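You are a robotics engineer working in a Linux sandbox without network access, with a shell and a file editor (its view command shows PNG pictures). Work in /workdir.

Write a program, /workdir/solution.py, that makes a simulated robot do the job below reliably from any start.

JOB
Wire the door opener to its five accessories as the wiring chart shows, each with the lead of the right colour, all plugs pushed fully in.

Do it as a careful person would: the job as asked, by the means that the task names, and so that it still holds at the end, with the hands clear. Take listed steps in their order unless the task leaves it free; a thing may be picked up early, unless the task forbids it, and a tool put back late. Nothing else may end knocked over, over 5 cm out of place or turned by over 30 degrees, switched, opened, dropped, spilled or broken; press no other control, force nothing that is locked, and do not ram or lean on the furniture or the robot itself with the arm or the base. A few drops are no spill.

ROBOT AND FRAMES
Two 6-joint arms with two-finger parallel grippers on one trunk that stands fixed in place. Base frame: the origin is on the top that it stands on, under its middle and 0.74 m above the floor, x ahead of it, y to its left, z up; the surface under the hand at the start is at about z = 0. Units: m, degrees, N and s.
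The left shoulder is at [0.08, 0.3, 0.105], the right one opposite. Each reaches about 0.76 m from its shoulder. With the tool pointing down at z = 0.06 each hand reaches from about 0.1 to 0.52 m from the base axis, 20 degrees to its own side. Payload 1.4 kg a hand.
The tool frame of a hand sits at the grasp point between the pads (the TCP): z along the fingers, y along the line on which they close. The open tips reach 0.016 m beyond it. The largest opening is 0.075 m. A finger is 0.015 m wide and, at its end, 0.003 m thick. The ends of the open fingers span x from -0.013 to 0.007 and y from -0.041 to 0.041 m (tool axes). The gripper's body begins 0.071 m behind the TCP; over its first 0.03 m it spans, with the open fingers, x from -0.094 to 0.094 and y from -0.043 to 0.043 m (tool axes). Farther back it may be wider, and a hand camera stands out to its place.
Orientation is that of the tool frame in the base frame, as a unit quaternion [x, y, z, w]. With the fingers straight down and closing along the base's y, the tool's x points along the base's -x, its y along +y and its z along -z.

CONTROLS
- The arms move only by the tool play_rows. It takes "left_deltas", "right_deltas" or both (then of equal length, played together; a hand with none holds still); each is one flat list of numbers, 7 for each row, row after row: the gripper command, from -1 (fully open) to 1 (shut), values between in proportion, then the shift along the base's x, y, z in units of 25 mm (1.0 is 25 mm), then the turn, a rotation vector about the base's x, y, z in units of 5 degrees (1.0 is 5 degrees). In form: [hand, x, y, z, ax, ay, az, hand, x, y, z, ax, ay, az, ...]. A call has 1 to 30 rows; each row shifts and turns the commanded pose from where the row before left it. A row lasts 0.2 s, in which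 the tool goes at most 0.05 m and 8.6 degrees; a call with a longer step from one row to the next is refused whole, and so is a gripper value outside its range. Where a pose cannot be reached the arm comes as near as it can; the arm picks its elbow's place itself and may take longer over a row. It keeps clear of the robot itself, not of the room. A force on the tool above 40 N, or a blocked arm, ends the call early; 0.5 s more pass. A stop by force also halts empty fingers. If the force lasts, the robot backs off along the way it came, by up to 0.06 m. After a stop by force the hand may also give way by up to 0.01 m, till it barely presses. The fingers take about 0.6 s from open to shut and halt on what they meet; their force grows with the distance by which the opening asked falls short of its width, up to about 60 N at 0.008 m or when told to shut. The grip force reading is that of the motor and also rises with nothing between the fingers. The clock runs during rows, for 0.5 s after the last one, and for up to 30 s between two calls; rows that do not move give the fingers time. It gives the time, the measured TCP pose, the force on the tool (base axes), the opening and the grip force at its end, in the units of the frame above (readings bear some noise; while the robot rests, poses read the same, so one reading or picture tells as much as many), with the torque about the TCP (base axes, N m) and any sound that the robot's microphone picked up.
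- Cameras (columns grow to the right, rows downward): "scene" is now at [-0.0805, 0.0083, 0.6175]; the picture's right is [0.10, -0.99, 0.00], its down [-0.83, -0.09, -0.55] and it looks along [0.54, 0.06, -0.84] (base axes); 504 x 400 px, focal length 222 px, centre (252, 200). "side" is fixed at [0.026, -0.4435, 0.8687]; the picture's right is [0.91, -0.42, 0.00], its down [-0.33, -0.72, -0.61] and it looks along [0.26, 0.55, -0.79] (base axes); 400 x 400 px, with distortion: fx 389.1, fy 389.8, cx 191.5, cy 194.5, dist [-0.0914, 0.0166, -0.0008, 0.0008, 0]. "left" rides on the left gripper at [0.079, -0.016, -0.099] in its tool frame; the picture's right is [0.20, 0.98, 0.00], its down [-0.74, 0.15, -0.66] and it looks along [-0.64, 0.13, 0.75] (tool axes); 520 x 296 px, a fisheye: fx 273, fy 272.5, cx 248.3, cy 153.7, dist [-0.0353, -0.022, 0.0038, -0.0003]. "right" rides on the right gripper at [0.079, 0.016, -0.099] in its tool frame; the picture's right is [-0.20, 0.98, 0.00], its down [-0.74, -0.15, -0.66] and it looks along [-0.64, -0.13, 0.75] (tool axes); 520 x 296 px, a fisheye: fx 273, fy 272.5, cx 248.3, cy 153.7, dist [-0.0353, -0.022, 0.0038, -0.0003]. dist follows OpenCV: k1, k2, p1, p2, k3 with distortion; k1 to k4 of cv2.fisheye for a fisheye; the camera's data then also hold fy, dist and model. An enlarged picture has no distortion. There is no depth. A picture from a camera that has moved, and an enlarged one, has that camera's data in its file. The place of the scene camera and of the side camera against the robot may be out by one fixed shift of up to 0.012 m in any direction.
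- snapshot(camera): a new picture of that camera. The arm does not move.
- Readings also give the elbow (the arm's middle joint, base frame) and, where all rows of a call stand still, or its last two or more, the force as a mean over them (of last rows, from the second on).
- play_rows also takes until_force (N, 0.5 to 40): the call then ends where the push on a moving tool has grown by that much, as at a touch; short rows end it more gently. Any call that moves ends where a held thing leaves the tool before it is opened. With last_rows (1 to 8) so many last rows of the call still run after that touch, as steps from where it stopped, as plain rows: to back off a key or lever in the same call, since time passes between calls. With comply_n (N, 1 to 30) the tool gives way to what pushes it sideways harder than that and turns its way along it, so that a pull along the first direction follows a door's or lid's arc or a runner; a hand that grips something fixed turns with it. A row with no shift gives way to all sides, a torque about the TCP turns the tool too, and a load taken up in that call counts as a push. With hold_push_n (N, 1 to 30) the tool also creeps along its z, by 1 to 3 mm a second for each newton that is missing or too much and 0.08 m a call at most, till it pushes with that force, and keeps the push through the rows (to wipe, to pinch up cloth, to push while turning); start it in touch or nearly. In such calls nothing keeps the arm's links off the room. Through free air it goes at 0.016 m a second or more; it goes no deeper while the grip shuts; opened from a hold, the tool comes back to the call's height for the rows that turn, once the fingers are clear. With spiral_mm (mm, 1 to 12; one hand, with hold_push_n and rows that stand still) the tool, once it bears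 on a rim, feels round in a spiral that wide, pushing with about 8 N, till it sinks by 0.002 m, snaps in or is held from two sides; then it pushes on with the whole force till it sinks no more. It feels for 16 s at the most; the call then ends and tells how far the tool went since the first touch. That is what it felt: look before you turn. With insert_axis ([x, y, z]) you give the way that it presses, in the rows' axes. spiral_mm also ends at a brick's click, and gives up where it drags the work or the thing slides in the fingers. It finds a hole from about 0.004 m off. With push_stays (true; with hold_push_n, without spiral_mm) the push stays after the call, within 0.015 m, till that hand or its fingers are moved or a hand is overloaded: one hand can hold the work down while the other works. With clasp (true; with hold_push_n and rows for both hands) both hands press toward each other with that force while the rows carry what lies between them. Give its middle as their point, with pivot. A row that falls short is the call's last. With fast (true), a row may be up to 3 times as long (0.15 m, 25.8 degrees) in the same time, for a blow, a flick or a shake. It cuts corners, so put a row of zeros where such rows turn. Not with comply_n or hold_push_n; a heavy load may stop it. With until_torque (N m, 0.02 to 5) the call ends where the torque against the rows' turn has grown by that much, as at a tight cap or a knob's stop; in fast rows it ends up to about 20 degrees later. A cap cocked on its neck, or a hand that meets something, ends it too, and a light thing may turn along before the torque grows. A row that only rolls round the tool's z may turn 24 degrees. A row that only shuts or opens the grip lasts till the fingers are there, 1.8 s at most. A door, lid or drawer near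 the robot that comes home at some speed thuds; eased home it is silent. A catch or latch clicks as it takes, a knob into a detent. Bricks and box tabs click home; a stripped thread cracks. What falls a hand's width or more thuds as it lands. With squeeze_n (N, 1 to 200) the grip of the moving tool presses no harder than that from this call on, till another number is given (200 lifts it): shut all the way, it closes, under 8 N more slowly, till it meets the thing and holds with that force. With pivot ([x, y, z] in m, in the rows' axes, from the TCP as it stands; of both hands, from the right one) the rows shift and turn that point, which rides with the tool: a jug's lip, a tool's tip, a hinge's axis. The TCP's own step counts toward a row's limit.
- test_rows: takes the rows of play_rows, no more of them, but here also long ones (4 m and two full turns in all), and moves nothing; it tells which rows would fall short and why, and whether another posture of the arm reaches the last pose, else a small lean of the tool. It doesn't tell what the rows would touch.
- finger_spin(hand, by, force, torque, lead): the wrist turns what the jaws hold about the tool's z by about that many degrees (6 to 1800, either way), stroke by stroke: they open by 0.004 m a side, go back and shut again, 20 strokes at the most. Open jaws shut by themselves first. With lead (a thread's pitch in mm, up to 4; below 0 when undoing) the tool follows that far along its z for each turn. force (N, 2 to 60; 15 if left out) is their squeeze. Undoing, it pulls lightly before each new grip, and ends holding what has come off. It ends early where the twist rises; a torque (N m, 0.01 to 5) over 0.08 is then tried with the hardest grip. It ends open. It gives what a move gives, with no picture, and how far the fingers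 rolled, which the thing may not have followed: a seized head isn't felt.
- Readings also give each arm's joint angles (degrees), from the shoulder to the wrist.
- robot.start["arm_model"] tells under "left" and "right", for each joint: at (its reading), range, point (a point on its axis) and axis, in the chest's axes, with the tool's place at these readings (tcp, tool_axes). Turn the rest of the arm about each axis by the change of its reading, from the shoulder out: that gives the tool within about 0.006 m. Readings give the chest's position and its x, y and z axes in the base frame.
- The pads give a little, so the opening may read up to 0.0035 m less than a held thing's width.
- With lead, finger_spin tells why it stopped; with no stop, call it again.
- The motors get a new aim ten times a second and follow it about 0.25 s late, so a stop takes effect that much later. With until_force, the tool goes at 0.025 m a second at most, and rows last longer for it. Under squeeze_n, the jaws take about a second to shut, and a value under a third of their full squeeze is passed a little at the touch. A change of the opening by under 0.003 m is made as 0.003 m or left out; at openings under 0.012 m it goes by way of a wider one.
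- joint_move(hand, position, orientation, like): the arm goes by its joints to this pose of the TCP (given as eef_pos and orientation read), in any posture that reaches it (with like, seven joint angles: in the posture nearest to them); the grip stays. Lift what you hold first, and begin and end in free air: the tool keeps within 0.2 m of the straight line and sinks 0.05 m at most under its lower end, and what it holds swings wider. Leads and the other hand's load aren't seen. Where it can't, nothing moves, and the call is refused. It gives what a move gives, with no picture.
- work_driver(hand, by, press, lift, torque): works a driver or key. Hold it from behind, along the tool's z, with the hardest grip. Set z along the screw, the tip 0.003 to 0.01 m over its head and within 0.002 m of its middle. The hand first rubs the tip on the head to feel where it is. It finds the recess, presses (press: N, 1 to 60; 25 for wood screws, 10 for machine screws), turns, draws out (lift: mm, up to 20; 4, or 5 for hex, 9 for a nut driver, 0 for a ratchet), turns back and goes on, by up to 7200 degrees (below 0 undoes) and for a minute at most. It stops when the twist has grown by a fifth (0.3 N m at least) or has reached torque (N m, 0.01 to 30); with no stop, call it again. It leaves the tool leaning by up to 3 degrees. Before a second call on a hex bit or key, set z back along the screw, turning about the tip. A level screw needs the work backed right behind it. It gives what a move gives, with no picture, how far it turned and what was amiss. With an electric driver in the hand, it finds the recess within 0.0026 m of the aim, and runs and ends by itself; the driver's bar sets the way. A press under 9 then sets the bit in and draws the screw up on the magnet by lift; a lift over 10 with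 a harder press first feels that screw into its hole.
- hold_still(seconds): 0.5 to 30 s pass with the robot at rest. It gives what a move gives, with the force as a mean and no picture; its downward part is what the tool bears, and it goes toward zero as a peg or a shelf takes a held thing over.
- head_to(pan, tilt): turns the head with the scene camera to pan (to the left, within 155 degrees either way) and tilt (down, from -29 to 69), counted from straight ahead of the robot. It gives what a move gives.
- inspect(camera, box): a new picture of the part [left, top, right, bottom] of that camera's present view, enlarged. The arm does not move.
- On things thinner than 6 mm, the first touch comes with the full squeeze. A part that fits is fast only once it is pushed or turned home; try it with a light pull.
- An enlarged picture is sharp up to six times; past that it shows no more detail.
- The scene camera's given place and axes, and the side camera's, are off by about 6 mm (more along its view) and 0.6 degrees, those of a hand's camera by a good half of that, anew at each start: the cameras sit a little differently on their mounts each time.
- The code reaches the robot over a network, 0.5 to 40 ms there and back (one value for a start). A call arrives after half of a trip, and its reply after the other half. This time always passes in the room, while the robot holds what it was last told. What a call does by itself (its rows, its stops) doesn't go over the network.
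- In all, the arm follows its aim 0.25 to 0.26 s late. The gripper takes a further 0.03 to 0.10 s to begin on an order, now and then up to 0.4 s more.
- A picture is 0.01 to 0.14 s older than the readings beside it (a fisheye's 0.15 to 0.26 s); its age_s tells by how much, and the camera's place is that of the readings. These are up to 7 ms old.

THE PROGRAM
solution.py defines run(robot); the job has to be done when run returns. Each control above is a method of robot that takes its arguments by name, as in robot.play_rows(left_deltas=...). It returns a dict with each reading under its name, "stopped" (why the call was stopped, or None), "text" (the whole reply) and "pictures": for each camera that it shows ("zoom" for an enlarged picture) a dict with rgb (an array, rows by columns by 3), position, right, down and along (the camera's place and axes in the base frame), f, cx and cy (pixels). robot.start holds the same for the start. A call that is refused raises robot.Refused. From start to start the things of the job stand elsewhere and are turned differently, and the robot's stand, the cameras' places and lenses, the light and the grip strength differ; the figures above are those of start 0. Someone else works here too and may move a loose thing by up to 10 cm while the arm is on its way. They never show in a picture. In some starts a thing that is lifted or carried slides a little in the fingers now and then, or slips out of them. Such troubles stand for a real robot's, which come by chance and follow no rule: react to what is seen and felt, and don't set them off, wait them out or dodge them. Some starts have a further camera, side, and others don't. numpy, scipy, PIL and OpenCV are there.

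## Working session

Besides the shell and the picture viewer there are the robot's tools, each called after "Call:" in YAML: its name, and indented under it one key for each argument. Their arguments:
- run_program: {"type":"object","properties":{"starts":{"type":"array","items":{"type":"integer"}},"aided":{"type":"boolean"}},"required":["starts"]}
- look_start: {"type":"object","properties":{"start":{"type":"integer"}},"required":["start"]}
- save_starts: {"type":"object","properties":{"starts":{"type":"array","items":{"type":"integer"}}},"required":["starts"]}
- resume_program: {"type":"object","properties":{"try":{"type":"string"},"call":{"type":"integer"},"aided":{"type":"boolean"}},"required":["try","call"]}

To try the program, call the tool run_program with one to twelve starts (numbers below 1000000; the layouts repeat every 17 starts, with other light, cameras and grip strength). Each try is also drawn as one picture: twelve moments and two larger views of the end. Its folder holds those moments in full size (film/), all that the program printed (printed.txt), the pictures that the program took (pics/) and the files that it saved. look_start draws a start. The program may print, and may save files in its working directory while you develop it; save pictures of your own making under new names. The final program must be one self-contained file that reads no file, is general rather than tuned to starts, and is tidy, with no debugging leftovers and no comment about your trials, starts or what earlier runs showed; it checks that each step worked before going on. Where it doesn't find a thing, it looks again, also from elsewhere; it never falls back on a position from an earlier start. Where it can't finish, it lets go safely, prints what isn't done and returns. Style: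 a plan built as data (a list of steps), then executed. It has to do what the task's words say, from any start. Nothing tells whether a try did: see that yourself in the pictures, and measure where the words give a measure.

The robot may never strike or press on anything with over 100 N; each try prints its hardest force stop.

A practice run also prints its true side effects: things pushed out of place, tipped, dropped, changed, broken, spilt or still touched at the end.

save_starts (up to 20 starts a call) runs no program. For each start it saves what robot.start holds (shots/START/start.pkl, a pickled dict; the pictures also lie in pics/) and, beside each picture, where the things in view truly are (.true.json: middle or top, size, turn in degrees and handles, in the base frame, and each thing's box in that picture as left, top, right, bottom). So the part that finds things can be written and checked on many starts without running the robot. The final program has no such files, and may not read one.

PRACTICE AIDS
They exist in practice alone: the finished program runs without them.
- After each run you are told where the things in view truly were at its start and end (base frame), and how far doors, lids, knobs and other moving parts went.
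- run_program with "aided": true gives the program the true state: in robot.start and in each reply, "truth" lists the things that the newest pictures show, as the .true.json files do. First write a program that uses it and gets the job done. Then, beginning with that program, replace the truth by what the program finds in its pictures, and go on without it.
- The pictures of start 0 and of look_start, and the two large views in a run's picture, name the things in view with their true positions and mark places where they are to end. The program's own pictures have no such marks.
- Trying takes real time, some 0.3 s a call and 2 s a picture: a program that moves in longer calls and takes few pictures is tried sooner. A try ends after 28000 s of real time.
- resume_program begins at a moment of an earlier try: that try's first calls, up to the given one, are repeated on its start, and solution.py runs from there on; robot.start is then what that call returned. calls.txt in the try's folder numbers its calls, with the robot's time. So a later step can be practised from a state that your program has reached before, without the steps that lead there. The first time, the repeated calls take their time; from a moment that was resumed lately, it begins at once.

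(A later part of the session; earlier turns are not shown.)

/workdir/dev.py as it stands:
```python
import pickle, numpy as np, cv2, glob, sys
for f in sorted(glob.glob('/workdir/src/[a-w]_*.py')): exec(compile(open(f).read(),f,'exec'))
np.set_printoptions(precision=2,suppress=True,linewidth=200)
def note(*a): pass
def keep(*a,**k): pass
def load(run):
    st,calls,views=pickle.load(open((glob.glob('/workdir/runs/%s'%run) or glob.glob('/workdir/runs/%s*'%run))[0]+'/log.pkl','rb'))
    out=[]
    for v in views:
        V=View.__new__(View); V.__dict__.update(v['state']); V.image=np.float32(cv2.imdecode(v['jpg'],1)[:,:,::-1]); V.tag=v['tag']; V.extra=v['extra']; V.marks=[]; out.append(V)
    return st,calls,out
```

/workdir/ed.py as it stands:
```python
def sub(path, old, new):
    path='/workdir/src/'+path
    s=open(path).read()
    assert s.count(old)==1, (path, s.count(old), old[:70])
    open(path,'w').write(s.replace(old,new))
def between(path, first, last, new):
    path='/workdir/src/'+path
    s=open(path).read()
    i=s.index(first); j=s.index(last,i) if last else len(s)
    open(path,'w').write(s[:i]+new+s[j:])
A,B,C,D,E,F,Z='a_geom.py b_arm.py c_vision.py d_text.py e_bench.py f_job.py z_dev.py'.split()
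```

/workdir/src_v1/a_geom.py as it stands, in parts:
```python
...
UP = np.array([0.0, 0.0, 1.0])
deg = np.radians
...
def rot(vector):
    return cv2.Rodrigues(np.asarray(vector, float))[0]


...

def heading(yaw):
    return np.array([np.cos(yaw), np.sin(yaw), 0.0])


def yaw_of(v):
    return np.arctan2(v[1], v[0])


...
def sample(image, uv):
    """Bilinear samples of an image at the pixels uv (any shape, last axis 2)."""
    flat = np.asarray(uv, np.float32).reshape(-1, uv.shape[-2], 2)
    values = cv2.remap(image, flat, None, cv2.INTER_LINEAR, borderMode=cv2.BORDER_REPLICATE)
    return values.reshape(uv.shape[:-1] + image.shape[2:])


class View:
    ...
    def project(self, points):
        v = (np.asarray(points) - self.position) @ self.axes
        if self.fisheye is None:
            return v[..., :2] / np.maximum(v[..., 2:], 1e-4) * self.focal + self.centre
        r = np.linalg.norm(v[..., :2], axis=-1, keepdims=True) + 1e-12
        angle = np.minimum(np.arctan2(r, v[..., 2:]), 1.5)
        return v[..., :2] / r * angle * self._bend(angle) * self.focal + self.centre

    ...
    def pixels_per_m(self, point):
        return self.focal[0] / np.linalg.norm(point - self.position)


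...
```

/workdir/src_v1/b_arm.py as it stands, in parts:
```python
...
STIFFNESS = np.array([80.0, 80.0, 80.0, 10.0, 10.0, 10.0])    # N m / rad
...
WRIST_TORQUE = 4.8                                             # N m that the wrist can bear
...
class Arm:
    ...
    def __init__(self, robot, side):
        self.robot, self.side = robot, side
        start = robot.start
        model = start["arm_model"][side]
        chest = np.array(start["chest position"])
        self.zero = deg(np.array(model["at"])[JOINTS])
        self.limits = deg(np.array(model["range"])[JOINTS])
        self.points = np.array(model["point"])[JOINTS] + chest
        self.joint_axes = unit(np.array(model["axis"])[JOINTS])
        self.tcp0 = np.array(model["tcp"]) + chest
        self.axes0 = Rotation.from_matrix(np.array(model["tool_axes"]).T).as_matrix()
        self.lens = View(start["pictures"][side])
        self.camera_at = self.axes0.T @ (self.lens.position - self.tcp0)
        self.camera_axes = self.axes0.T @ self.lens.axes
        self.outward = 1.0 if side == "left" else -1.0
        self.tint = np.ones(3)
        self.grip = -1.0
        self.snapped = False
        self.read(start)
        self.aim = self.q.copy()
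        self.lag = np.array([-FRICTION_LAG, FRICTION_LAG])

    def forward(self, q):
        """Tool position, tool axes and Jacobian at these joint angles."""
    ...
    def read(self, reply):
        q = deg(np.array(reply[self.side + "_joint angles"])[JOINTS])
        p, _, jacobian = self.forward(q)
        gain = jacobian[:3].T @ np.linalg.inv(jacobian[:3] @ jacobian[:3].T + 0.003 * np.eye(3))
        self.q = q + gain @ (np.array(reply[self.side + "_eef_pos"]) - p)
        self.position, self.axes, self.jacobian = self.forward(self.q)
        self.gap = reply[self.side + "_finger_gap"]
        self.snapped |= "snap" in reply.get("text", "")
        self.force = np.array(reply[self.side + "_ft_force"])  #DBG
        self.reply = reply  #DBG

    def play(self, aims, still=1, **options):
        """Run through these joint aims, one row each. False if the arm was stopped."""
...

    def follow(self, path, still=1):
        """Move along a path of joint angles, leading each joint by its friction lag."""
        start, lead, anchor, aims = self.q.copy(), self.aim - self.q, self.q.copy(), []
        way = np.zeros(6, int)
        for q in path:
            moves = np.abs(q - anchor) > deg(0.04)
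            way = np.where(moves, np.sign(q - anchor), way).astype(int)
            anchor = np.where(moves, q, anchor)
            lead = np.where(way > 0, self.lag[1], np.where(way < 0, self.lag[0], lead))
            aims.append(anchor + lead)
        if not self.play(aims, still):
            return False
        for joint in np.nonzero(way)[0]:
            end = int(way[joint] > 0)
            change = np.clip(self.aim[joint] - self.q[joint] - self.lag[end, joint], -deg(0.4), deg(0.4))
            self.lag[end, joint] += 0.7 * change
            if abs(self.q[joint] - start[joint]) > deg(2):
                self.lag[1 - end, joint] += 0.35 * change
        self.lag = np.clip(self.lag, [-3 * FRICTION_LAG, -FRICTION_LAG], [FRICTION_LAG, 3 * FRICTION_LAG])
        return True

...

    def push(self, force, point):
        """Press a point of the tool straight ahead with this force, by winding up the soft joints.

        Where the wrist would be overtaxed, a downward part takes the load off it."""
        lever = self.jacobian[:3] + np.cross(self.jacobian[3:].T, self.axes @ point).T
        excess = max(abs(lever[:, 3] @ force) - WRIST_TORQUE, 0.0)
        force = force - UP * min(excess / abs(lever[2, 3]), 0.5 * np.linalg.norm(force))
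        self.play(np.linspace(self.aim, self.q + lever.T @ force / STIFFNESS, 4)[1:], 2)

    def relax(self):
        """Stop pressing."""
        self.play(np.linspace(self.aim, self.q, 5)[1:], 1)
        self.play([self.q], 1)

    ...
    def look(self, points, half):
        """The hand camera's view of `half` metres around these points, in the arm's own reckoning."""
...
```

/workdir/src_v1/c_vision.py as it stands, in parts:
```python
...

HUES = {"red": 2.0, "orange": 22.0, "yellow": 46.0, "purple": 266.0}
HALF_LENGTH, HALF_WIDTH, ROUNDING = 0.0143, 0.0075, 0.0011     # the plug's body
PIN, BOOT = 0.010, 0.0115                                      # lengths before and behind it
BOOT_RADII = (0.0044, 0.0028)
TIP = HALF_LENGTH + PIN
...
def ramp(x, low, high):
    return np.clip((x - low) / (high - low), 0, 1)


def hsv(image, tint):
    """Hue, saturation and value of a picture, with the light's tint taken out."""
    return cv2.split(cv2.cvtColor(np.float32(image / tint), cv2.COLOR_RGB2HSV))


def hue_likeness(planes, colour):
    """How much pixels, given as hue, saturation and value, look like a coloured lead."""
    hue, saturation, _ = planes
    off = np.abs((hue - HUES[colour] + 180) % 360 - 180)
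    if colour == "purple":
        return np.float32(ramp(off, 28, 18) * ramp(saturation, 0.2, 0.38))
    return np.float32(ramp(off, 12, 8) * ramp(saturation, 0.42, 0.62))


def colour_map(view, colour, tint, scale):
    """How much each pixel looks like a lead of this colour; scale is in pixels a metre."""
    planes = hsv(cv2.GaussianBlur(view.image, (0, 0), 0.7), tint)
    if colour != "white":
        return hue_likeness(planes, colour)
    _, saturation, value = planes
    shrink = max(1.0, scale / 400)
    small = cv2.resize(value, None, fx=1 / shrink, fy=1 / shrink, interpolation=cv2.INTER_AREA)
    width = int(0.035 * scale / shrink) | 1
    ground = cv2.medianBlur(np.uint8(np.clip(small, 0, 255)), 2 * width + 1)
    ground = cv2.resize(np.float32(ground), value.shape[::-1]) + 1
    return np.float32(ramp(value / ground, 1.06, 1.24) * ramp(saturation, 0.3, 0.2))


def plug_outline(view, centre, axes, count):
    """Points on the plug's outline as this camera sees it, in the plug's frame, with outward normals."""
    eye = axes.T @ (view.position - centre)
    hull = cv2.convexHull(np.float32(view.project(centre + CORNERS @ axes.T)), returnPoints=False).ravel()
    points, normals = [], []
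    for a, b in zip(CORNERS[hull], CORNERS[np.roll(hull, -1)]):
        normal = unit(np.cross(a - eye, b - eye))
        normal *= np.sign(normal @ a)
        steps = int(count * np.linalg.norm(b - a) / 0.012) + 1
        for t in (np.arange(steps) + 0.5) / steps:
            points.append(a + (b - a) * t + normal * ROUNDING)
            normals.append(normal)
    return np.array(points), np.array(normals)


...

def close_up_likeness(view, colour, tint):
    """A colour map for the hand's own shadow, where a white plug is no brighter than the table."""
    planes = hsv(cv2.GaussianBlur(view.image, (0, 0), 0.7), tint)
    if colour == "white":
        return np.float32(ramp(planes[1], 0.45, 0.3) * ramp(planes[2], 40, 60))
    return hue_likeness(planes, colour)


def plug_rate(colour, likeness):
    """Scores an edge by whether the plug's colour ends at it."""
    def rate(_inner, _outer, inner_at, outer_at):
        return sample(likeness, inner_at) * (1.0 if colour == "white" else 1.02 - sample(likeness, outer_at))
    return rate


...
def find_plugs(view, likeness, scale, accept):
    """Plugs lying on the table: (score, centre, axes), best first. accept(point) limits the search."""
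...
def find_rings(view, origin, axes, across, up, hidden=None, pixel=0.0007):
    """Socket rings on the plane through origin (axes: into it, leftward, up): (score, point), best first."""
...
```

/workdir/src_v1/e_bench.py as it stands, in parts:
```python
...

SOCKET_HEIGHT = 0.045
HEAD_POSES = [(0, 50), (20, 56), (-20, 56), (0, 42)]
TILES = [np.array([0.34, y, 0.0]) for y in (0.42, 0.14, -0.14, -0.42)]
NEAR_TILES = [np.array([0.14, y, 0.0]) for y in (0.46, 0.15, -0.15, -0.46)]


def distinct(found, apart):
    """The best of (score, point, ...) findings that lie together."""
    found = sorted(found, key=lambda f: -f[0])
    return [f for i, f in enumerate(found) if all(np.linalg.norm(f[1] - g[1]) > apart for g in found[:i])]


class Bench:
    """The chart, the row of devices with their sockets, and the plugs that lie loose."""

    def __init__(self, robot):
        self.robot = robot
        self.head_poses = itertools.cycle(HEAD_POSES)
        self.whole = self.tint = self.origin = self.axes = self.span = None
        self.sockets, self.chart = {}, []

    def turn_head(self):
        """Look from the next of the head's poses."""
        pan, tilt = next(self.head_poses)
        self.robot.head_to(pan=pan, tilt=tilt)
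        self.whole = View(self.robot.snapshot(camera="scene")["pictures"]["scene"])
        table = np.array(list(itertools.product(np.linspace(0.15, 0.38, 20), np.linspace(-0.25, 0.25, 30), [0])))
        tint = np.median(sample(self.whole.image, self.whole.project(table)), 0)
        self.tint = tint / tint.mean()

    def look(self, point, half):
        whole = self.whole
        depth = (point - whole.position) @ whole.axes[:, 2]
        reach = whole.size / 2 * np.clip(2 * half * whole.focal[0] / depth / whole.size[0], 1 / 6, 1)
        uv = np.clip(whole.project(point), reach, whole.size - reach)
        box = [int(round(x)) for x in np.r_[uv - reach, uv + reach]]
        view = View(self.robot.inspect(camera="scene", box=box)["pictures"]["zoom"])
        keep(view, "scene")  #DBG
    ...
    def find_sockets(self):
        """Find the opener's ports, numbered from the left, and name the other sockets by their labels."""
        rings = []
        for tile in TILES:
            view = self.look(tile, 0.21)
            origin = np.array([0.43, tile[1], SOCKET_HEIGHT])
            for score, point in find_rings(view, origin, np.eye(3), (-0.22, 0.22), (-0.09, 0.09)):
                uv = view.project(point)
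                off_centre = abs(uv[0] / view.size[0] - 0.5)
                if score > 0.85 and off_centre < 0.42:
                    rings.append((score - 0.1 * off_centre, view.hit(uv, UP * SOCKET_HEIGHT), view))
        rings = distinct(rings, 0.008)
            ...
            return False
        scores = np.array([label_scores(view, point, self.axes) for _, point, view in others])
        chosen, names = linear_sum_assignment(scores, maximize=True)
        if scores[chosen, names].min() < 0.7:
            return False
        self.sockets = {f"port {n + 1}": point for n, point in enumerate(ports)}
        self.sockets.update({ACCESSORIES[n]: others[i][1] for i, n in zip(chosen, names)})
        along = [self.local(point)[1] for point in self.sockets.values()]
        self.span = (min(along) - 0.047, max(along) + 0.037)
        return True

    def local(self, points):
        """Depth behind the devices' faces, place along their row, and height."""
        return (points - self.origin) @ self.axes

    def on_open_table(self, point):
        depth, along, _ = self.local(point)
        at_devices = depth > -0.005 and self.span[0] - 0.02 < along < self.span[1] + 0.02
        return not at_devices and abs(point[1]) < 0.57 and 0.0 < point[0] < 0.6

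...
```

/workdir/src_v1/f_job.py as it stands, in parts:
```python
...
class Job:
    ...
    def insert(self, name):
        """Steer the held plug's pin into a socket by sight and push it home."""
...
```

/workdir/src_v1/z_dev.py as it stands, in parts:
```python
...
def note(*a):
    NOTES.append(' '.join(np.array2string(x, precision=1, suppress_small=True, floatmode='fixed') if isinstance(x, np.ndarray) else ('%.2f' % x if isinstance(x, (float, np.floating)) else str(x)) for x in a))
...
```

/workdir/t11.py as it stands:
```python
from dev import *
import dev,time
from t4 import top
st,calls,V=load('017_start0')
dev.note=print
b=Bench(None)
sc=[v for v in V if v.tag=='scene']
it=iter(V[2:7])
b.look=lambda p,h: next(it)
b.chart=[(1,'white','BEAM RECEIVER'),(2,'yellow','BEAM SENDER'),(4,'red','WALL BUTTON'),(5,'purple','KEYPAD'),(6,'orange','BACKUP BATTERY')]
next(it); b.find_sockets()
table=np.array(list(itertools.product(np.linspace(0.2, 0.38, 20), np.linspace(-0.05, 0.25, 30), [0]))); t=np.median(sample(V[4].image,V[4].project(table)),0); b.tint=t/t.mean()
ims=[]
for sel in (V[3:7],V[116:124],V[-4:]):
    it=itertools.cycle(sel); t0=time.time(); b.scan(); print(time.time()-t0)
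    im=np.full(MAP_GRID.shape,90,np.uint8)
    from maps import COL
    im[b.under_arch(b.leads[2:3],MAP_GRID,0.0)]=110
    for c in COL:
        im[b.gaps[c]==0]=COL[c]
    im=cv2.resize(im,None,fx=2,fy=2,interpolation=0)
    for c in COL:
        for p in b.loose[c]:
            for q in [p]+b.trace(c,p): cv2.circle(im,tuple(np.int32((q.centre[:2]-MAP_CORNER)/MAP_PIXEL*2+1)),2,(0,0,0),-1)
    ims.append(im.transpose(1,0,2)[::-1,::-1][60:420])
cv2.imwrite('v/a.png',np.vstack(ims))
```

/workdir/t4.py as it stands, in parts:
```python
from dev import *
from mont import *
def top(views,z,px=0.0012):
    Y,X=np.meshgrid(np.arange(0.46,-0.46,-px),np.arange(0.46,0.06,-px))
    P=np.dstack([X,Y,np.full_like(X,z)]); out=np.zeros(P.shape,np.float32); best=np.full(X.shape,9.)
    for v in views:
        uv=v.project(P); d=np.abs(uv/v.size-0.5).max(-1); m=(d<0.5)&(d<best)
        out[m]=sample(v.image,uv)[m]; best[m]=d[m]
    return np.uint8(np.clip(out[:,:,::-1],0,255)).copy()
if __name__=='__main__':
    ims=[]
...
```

View /workdir/v/a.png

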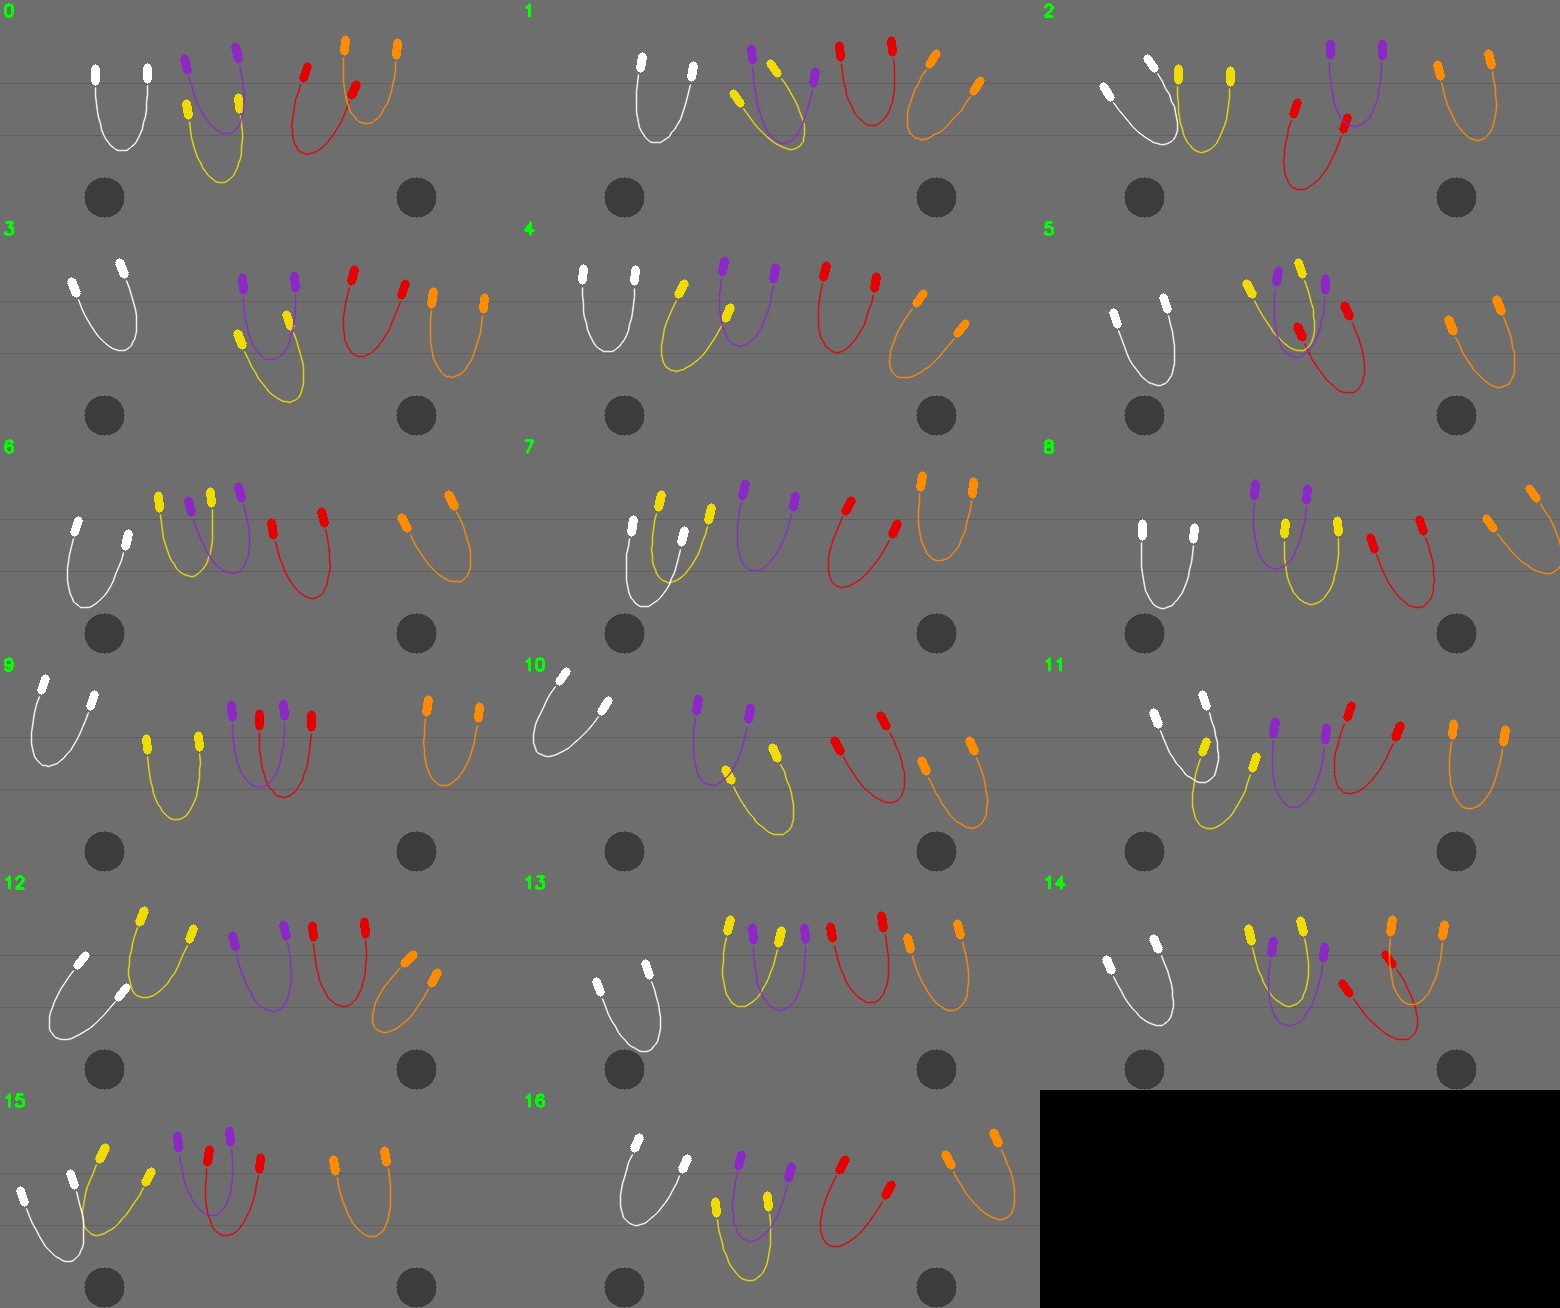

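View /workdir/runs/017_start0/film.png

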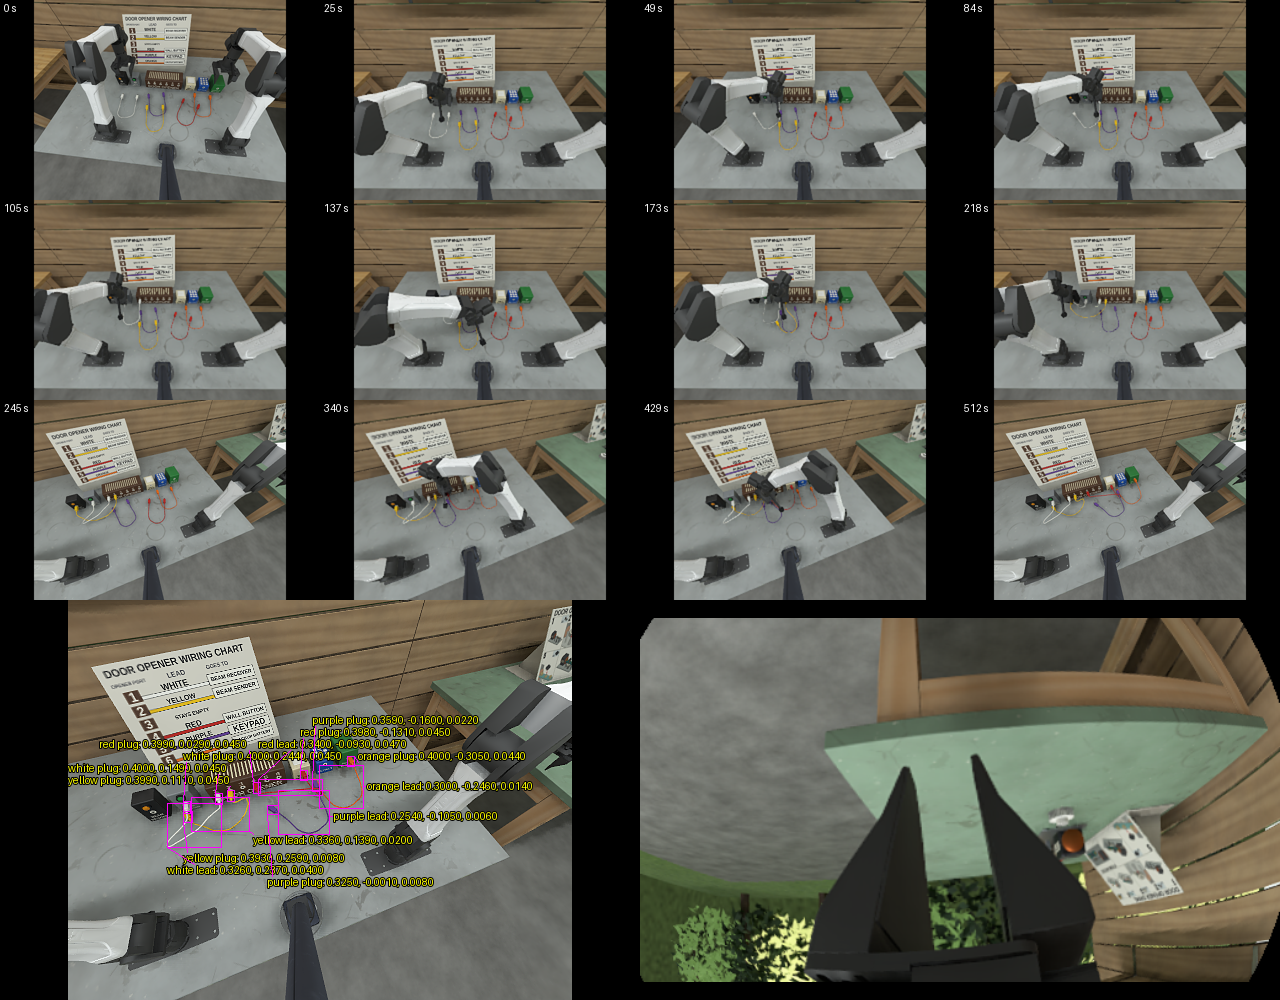

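```bash
cd /workdir && cat > e1.py <<'EOF'
from ed import *
# ---- vision
sub(C, '''HUES = {"red": 2.0, "orange": 22.0, "yellow": 46.0, "purple": 266.0}
''', '''HUES = {"red": 2.0, "orange": 22.0, "yellow": 46.0, "purple": 266.0}
PALEST = {"red": 0.13, "orange": 0.24, "yellow": 0.3, "purple": 0.1}     # saturation in a highlight
SHEEN = 0.00017                                                # of a plug's rim, lost in the table's reflection
''')
sub(C, "normal * ROUNDING)", "normal * (ROUNDING - SHEEN))")
between(C, "def hue_likeness", "def colour_map", '''def hue_distance(hue, colour):
    return np.abs((hue - HUES[colour] + 180) % 360 - 180)


def hue_likeness(planes, colour):
    """How much pixels, given as hue, saturation and value, look like a coloured lead."""
    off, saturation = hue_distance(planes[0], colour), planes[1]
    if colour == "purple":
        return np.float32(ramp(off, 28, 18) * ramp(saturation, 0.2, 0.38))
    return np.float32(ramp(off, 12, 8) * ramp(saturation, 0.42, 0.62))


''')
between(C, "def close_up_likeness", "def plug_rate", '''def close_up_likeness(view, colour, tint):
    """A colour map for the hand camera, to which a plug may be shaded or pale with highlights."""
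    hue, saturation, value = hsv(cv2.GaussianBlur(view.image, (0, 0), 0.7), tint)
    if colour == "white":
        return np.float32(ramp(saturation, 0.45, 0.3) * ramp(value, 40, 60))
    widest = 28 if colour == "purple" else 12 + 14 * ramp(saturation, 0.6, 0.3)
    vivid = ramp(saturation - PALEST[colour], 0, 0.13)
    return np.float32(ramp(hue_distance(hue, colour), widest, 0.66 * widest) * vivid)


''')
# ---- geometry
sub(A, '''def heading(yaw):''', '''def distance(a, b):
    return np.linalg.norm(a - b, axis=-1)


def over(x):
    return np.maximum(x, 0)


def heading(yaw):''')
sub(A, "flat = np.asarray(uv, np.float32).reshape(-1, uv.shape[-2], 2)", "flat = np.float32(uv).reshape(-1, np.atleast_2d(uv).shape[-2], 2)")
# ---- arm
sub(B, '''        self.snapped = False
        self.read(start)''', '''        self.snapped = False
        self.obstructed = False
        self.read(start)''')
sub(B, '''        self.snapped |= "snap" in reply.get("text", "")
''', '''        self.snapped |= "snap" in reply.get("text", "")
        self.obstructed = "hand on something" in (reply.get("stopped") or "")
''')
sub(B, '''    def follow(self, path, still=1):''', '''    def jump(self, q):
        """Go to a posture by an absolute order, so that the aim is known exactly from here on."""
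        position, axes, _ = self.forward(q)
        like = np.insert(np.degrees(q), 2, 0.0)
        with contextlib.suppress(self.robot.Refused):
            self.read(self.robot.joint_move(hand=self.side, position=position.tolist(), like=like.tolist(),
                                            orientation=Rotation.from_matrix(axes).as_quat().tolist()))
            self.aim = q.copy()
            note("jump", np.degrees(self.q - q))  #DBG

    def follow(self, path, still=1):''')
between(B, "    def push(self", "    def relax", '''    def push(self, rest, force, point):
        """Press a point of the tool with this force, by winding the soft joints up from the posture `rest`.

        Where the wrist would be overtaxed, a downward part takes the load off it."""
        _, axes, jacobian = self.forward(rest)
        lever = jacobian[:3] + np.cross(jacobian[3:].T, axes @ point).T
        excess = over(abs(lever[:, 3] @ force) - WRIST_TORQUE)
        force = force - UP * min(excess / abs(lever[2, 3]), 0.5 * np.linalg.norm(force))
        self.play(np.linspace(self.aim, rest + lever.T @ force / STIFFNESS, 4)[1:], 2)

    def holds_fast(self):
        """A light tug with the wrist: does what the fingers hold stay where it is?"""
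        before = self.q.copy()
        self.play([before + deg([0, 0, 0, 2.5, 0, 0])], 2)
        moved = self.q[3] - before[3]
        note("   tug", np.degrees(self.q - before))  #DBG
        self.play([before], 0)
        return moved < deg(0.6)

''')
# ---- bench
between(E, "SOCKET_HEIGHT", "    def turn_head", '''SOCKET_HEIGHT = 0.045
SEAT = HALF_LENGTH + 0.001              # how far a seated plug's centre stands out of its socket
CABLE_LENGTH = 0.32
LYING, HANGING = 0.004, 0.036           # the height of a loose cable, and of one plugged in at both ends
HEAD_POSES = [(0, 50), (20, 56), (-20, 56), (0, 42)]
DEVICE_TILES, TABLE_TILES, NEAR_TILES = ([np.array([x, y, 0.0]) for y in (0.42, 0.14, -0.14, -0.42)]
                                         for x in (0.34, 0.295, 0.1))
MAP_CORNER, MAP_PIXEL = np.array([0.0, -0.6, 0.0]), 0.002
MAP_GRID = MAP_CORNER + np.dstack(np.meshgrid(np.arange(260), np.arange(600), [0])) * MAP_PIXEL

Lead = collections.namedtuple("Lead", "colour sockets")     # the left socket comes first
Plug = collections.namedtuple("Plug", "centre axes")


def on_map(image, points):
    return sample(image, (points - MAP_CORNER)[..., :2] / MAP_PIXEL)


def distinct(found, apart):
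    """The best of (score, point, ...) findings that lie together."""
    found = sorted(found, key=lambda f: -f[0])
    return [f for i, f in enumerate(found) if all(distance(f[1], g[1]) > apart for g in found[:i])]


class Bench:
    """The chart, the row of devices with their sockets, and the leads on the table before them."""

    def __init__(self, robot):
        self.robot = robot
        self.head_poses = itertools.cycle(HEAD_POSES)
        self.whole = self.tint = self.origin = self.axes = self.span = None
        self.chart, self.leads, self.sockets = [], [], {}
        self.loose = {}                             # colour: its plugs on the table, from left to right
        self.gaps = {}                              # colour: a map of the distance to that lead
        self.standing, self.empty = set(), set()    # sockets that show their plug, or their bare ring

''')
sub(E, '''        rings = []
        for tile in TILES:''', '''        rings = []
        for tile in DEVICE_TILES:''')
sub(E, '''        self.span = (min(along) - 0.047, max(along) + 0.037)
''', '''        self.span = (min(along) - 0.047, max(along) + 0.037)
        self.leads = [Lead(colour, tuple(sorted([f"port {port}", accessory], key=lambda n: -self.sockets[n][1])))
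                      for port, colour, accessory in self.chart]
''')
between(E, "    def on_open_table", None, '''    def seat(self, name):
        return self.sockets[name] - self.axes[:, 0] * SEAT

    def on_open_table(self, points, clear=0.005):
        depth, along, _ = np.moveaxis(self.local(points), -1, 0)
        at_devices = (depth > -clear) & (along > self.span[0] - 0.02) & (along < self.span[1] + 0.02)
        return ~at_devices & (np.abs(points[..., 1]) < 0.57) & (points[..., 0] > 0) & (points[..., 0] < 0.52)

    def scan(self):
        """Map the leads, and find which plugs lie loose and which stand in their sockets."""
        views = []
        for tiles in (TABLE_TILES, NEAR_TILES):
            views += [(self.look(tile, 0.21), tile) for tile in tiles]
            self.empty = {name for name in self.sockets if any(self.shows_ring(view, name) for view, _ in views)}
            for lead in self.leads:
                self.find_lead(lead, views)
            if all(self.accounted(lead) for lead in self.leads):
                break
        note("scan", sorted(self.standing), *[x for c, P in self.loose.items() for x in ["|", c] + [y for p in P for y in (p.centre[:2] * 1000, int(np.degrees(yaw_of(p.axes[:, 0]))))]])  #DBG

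    def accounted(self, lead):
        return len(self.loose[lead.colour]) + len(self.standing & set(lead.sockets)) == 2

    def shows_ring(self, view, name):
        socket = self.sockets[name]
        return view.inside(view.project(socket), 20) and any(
            score > 0.85 and distance(point, socket) < 0.01
            for score, point in find_rings(view, socket, self.axes, (-0.02, 0.02), (-0.02, 0.02)))

    def shows_plug(self, view, likeness, name):
        top = [[[x, y + aside, HALF_WIDTH] for x in (-0.006, 0, 0.006) for y in (-0.003, 0.003)]
               for aside in (-0.004, 0, 0.004)]
        uv = view.project(self.seat(name) + np.array(top) @ self.axes.T)
        return name not in self.empty and view.inside(uv, 12).all() and sample(likeness, uv).mean(1).max() > 0.4

    def find_lead(self, lead, views):
        views = [(view, view.pixels_per_m(tile)) for view, tile in views]
        maps = [colour_map(view, lead.colour, self.tint, scale) for view, scale in views]
        standing = {name for name in lead.sockets
                    if any(self.shows_plug(view, likeness, name) for (view, _), likeness in zip(views, maps))}
        self.standing = self.standing - set(lead.sockets) | standing
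        heights = np.full(MAP_GRID.shape[:2], HANGING if len(standing) == 2 else LYING)
        for name in standing:
            heights = np.maximum(heights, SOCKET_HEIGHT * ramp(distance(MAP_GRID, self.seat(name)), 0.18, 0.07))
        cable, found = np.zeros(heights.shape, bool), []

        def lies_loose(point):
            raised = point + (self.whole.position - point) * SOCKET_HEIGHT / self.whole.position[2]
            return self.on_open_table(point) and all(distance(raised, self.seat(name)) > 0.02 for name in standing)

        for (view, scale), likeness in zip(views, maps):
            uv = view.project(MAP_GRID + heights[..., None] * UP)
            cable |= (sample(likeness, uv) > 0.4) & view.inside(uv)
            if len(standing) < 2:
                found += find_plugs(view, likeness, scale, lies_loose)
        plugs = [Plug(centre, axes) for _, centre, axes in distinct(found, 0.02)[:2 - len(standing)]]
        self.loose[lead.colour] = sorted(plugs, key=lambda plug: -plug.centre[1])
        _, pieces, sizes, _ = cv2.connectedComponentsWithStats(np.uint8(cable & self.on_open_table(MAP_GRID)))
        bare = (pieces == 0) | (sizes[pieces, cv2.CC_STAT_AREA] < 8)
        self.gaps[lead.colour] = cv2.distanceTransform(np.uint8(bare), cv2.DIST_L2, 5) * MAP_PIXEL

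    def gap_to(self, leads, points):
        """How far points are, seen from above, from the nearest of these leads."""
        return np.min([np.ones(points.shape[:-1])] + [on_map(self.gaps[lead.colour], points) for lead in leads], 0)

    def under_arch(self, leads, points, margin):
        """Which points lie within the loops that these leads make once both their ends are plugged in."""
        depth, along, _ = np.moveaxis(self.local(points), -1, 0)
        inside = np.zeros(depth.shape, bool)
        for lead in leads:
            left, right = (self.local(self.sockets[name])[1] for name in lead.sockets)
            half = (left - right) / 2
            bulge = np.sqrt(over(2 * (CABLE_LENGTH / np.pi) ** 2 - half ** 2))
            out = over(-depth - SEAT - HALF_LENGTH - BOOT) / (bulge + margin)
            inside |= (np.abs(along - right - half) / (half + margin)) ** 2.5 + out ** 2.5 < 1
        return inside

    def trace(self, colour, plug):
        """Poses along the cable behind a loose plug, as far as it can be followed."""
        yaw, point = yaw_of(plug.axes[:, 0]), plug.centre - plug.axes[:, 0] * HALF_LENGTH
        turns, poses = deg(np.arange(-36, 37, 6)), []
        for _ in range(14):
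            ways = np.array([heading(yaw + turn) for turn in turns])
            probes = point - ways[:, None] * np.array([[0.008], [0.014], [0.02], [0.026]])
            gaps = on_map(self.gaps[colour], probes).mean(1) + 0.001 * np.abs(turns)
            if gaps.min() > 0.005:
                break
            yaw, point = yaw + turns[gaps.argmin()], point - ways[gaps.argmin()] * 0.01
            poses.append(Plug(point, rot(UP * yaw)))
        return poses
''')
EOF
python3 e1.py && python3 t11.py
```

```text
Traceback (most recent call last):
  File "/workdir/t11.py", line 15, in <module>
    it=itertools.cycle(sel); t0=time.time(); b.scan(); print(time.time()-t0)
                                             ~~~~~~^^
  File "/workdir/src/e_bench.py", line 132, in scan
    self.find_lead(lead, views)
    ~~~~~~~~~~~~~~^^^^^^^^^^^^^
  File "/workdir/src/e_bench.py", line 171, in find_lead
    found += find_plugs(view, likeness, scale, lies_loose)
             ~~~~~~~~~~^^^^^^^^^^^^^^^^^^^^^^^^^^^^^^^^^^^
  File "/workdir/src/c_vision.py", line 184, in find_plugs
    if not accept(point) or any(np.linalg.norm(point - f[1]) < 0.014 for f in found):
           ~~~~~~^^^^^^^
  File "/workdir/src/e_bench.py", line 164, in lies_loose
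    raised = point + (self.whole.position - point) * SOCKET_HEIGHT / self.whole.position[2]
                      ^^^^^^^^^^^^^^^^^^^
AttributeError: 'NoneType' object has no attribute 'position'
```

View /workdir/v/a.png

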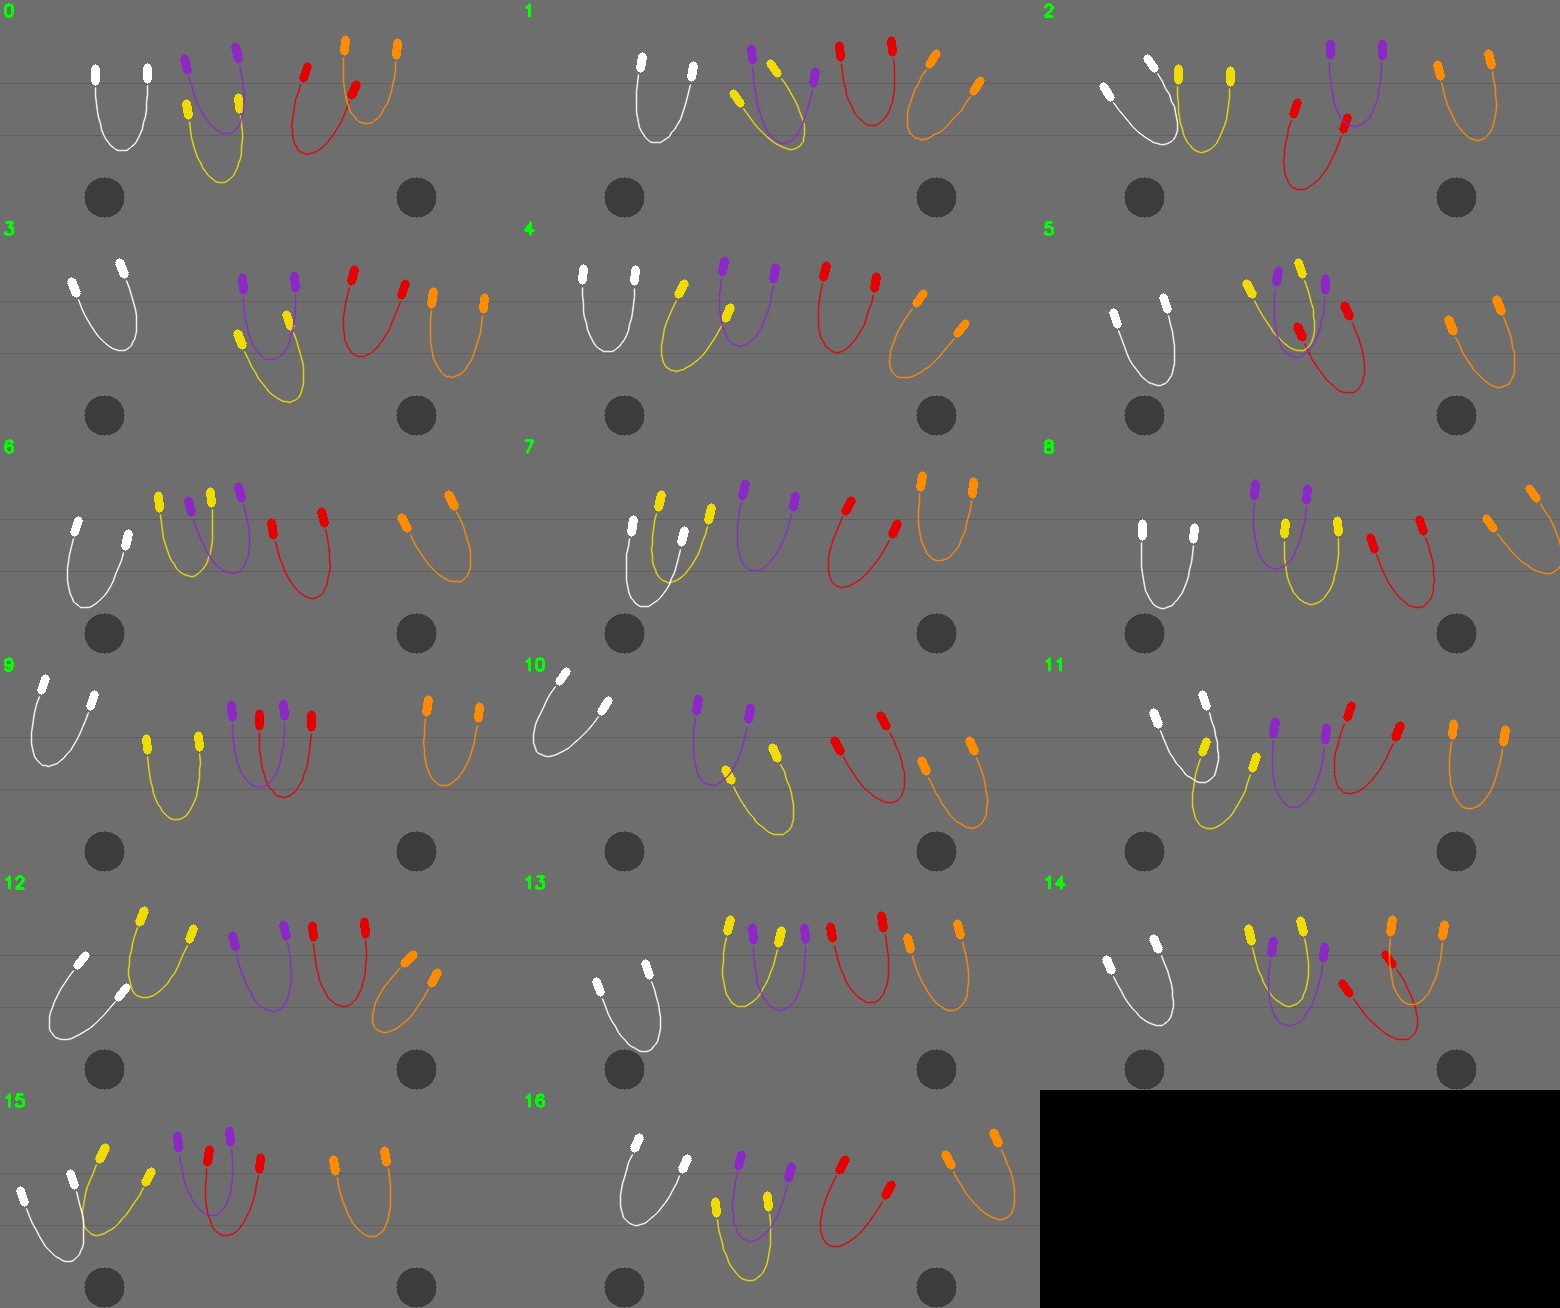

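```bash
cd /workdir && sed -i 's/it=itertools.cycle(sel); t0/b.whole=sel[0]; it=itertools.cycle(sel); t0/' t11.py && python3 t11.py
```

```text
scan [] | white [318.07 302.8 ] 0 [321.45 203.34] 0 | yellow [252.44 125.67] 12 [263.46  26.36] 12 | red [ 322.92 -100.68] -24 [ 289.98 -195.66] -24 | purple [338.48 127.46] 12 [360.78  29.51] 12 | orange [ 376.95 -178.68] 0 [ 370.73 -279.1 ] 0
1.6101269721984863Traceback (most recent call last):
  File "/workdir/t11.py", line 24, in <module>
    for q in [p]+b.trace(c,p): cv2.circle(im,tuple(np.int32((q.centre[:2]-MAP_CORNER)/MAP_PIXEL*2+1)),2,(0,0,0),-1)
                                                             ~~~~~~~~~~~~^~~~~~~~~~~
ValueError: operands could not be broadcast together with shapes (2,) (3,) 
```

View /workdir/v/a.png

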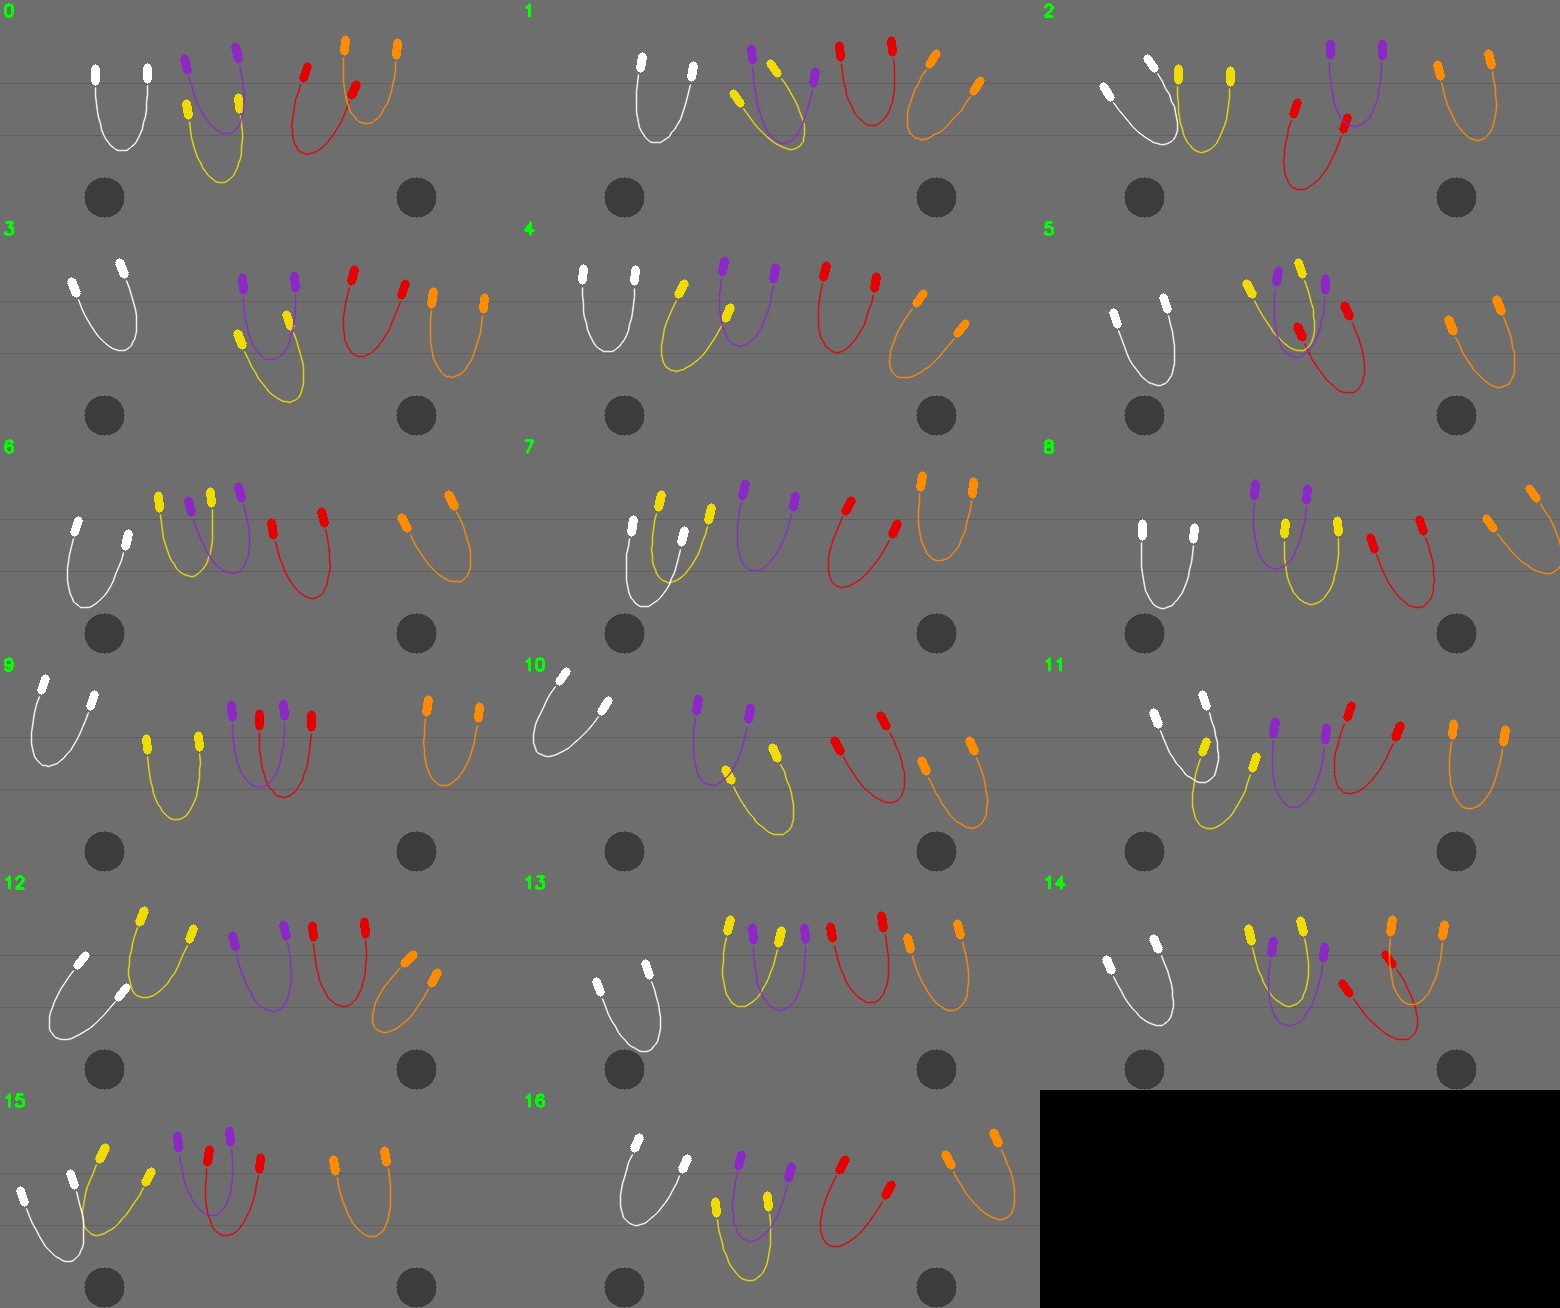

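```bash
cd /workdir && rm v/a.png; sed -i 's/q.centre\[:2\]-MAP_CORNER)/q.centre[:2]-MAP_CORNER[:2])/' t11.py && python3 t11.py
```

```text
scan [] | white [318.07 302.8 ] 0 [321.45 203.34] 0 | yellow [252.44 125.67] 12 [263.46  26.36] 12 | red [ 322.92 -100.68] -24 [ 289.98 -195.66] -24 | purple [338.48 127.46] 12 [360.78  29.51] 12 | orange [ 376.95 -178.68] 0 [ 370.73 -279.1 ] 0
1.6819229125976562
scan ['BEAM RECEIVER', 'WALL BUTTON', 'port 1', 'port 2', 'port 4'] | white | yellow [423.97 105.18] 168 | red | purple [348.78  63.76] 0 [360.94  28.75] 36 | orange [ 380.13 -179.4 ] 0 [ 366.62 -277.51] 0
1.1793644428253174
scan ['BACKUP BATTERY', 'BEAM RECEIVER', 'WALL BUTTON', 'port 1', 'port 2', 'port 4'] | white | yellow [390.5  244.79] 24 | red | purple [322.58 -13.91] 36 [ 367.8  -177.02] 0 | orange [ 424.1  -337.36] 168
0.8641276359558105
```

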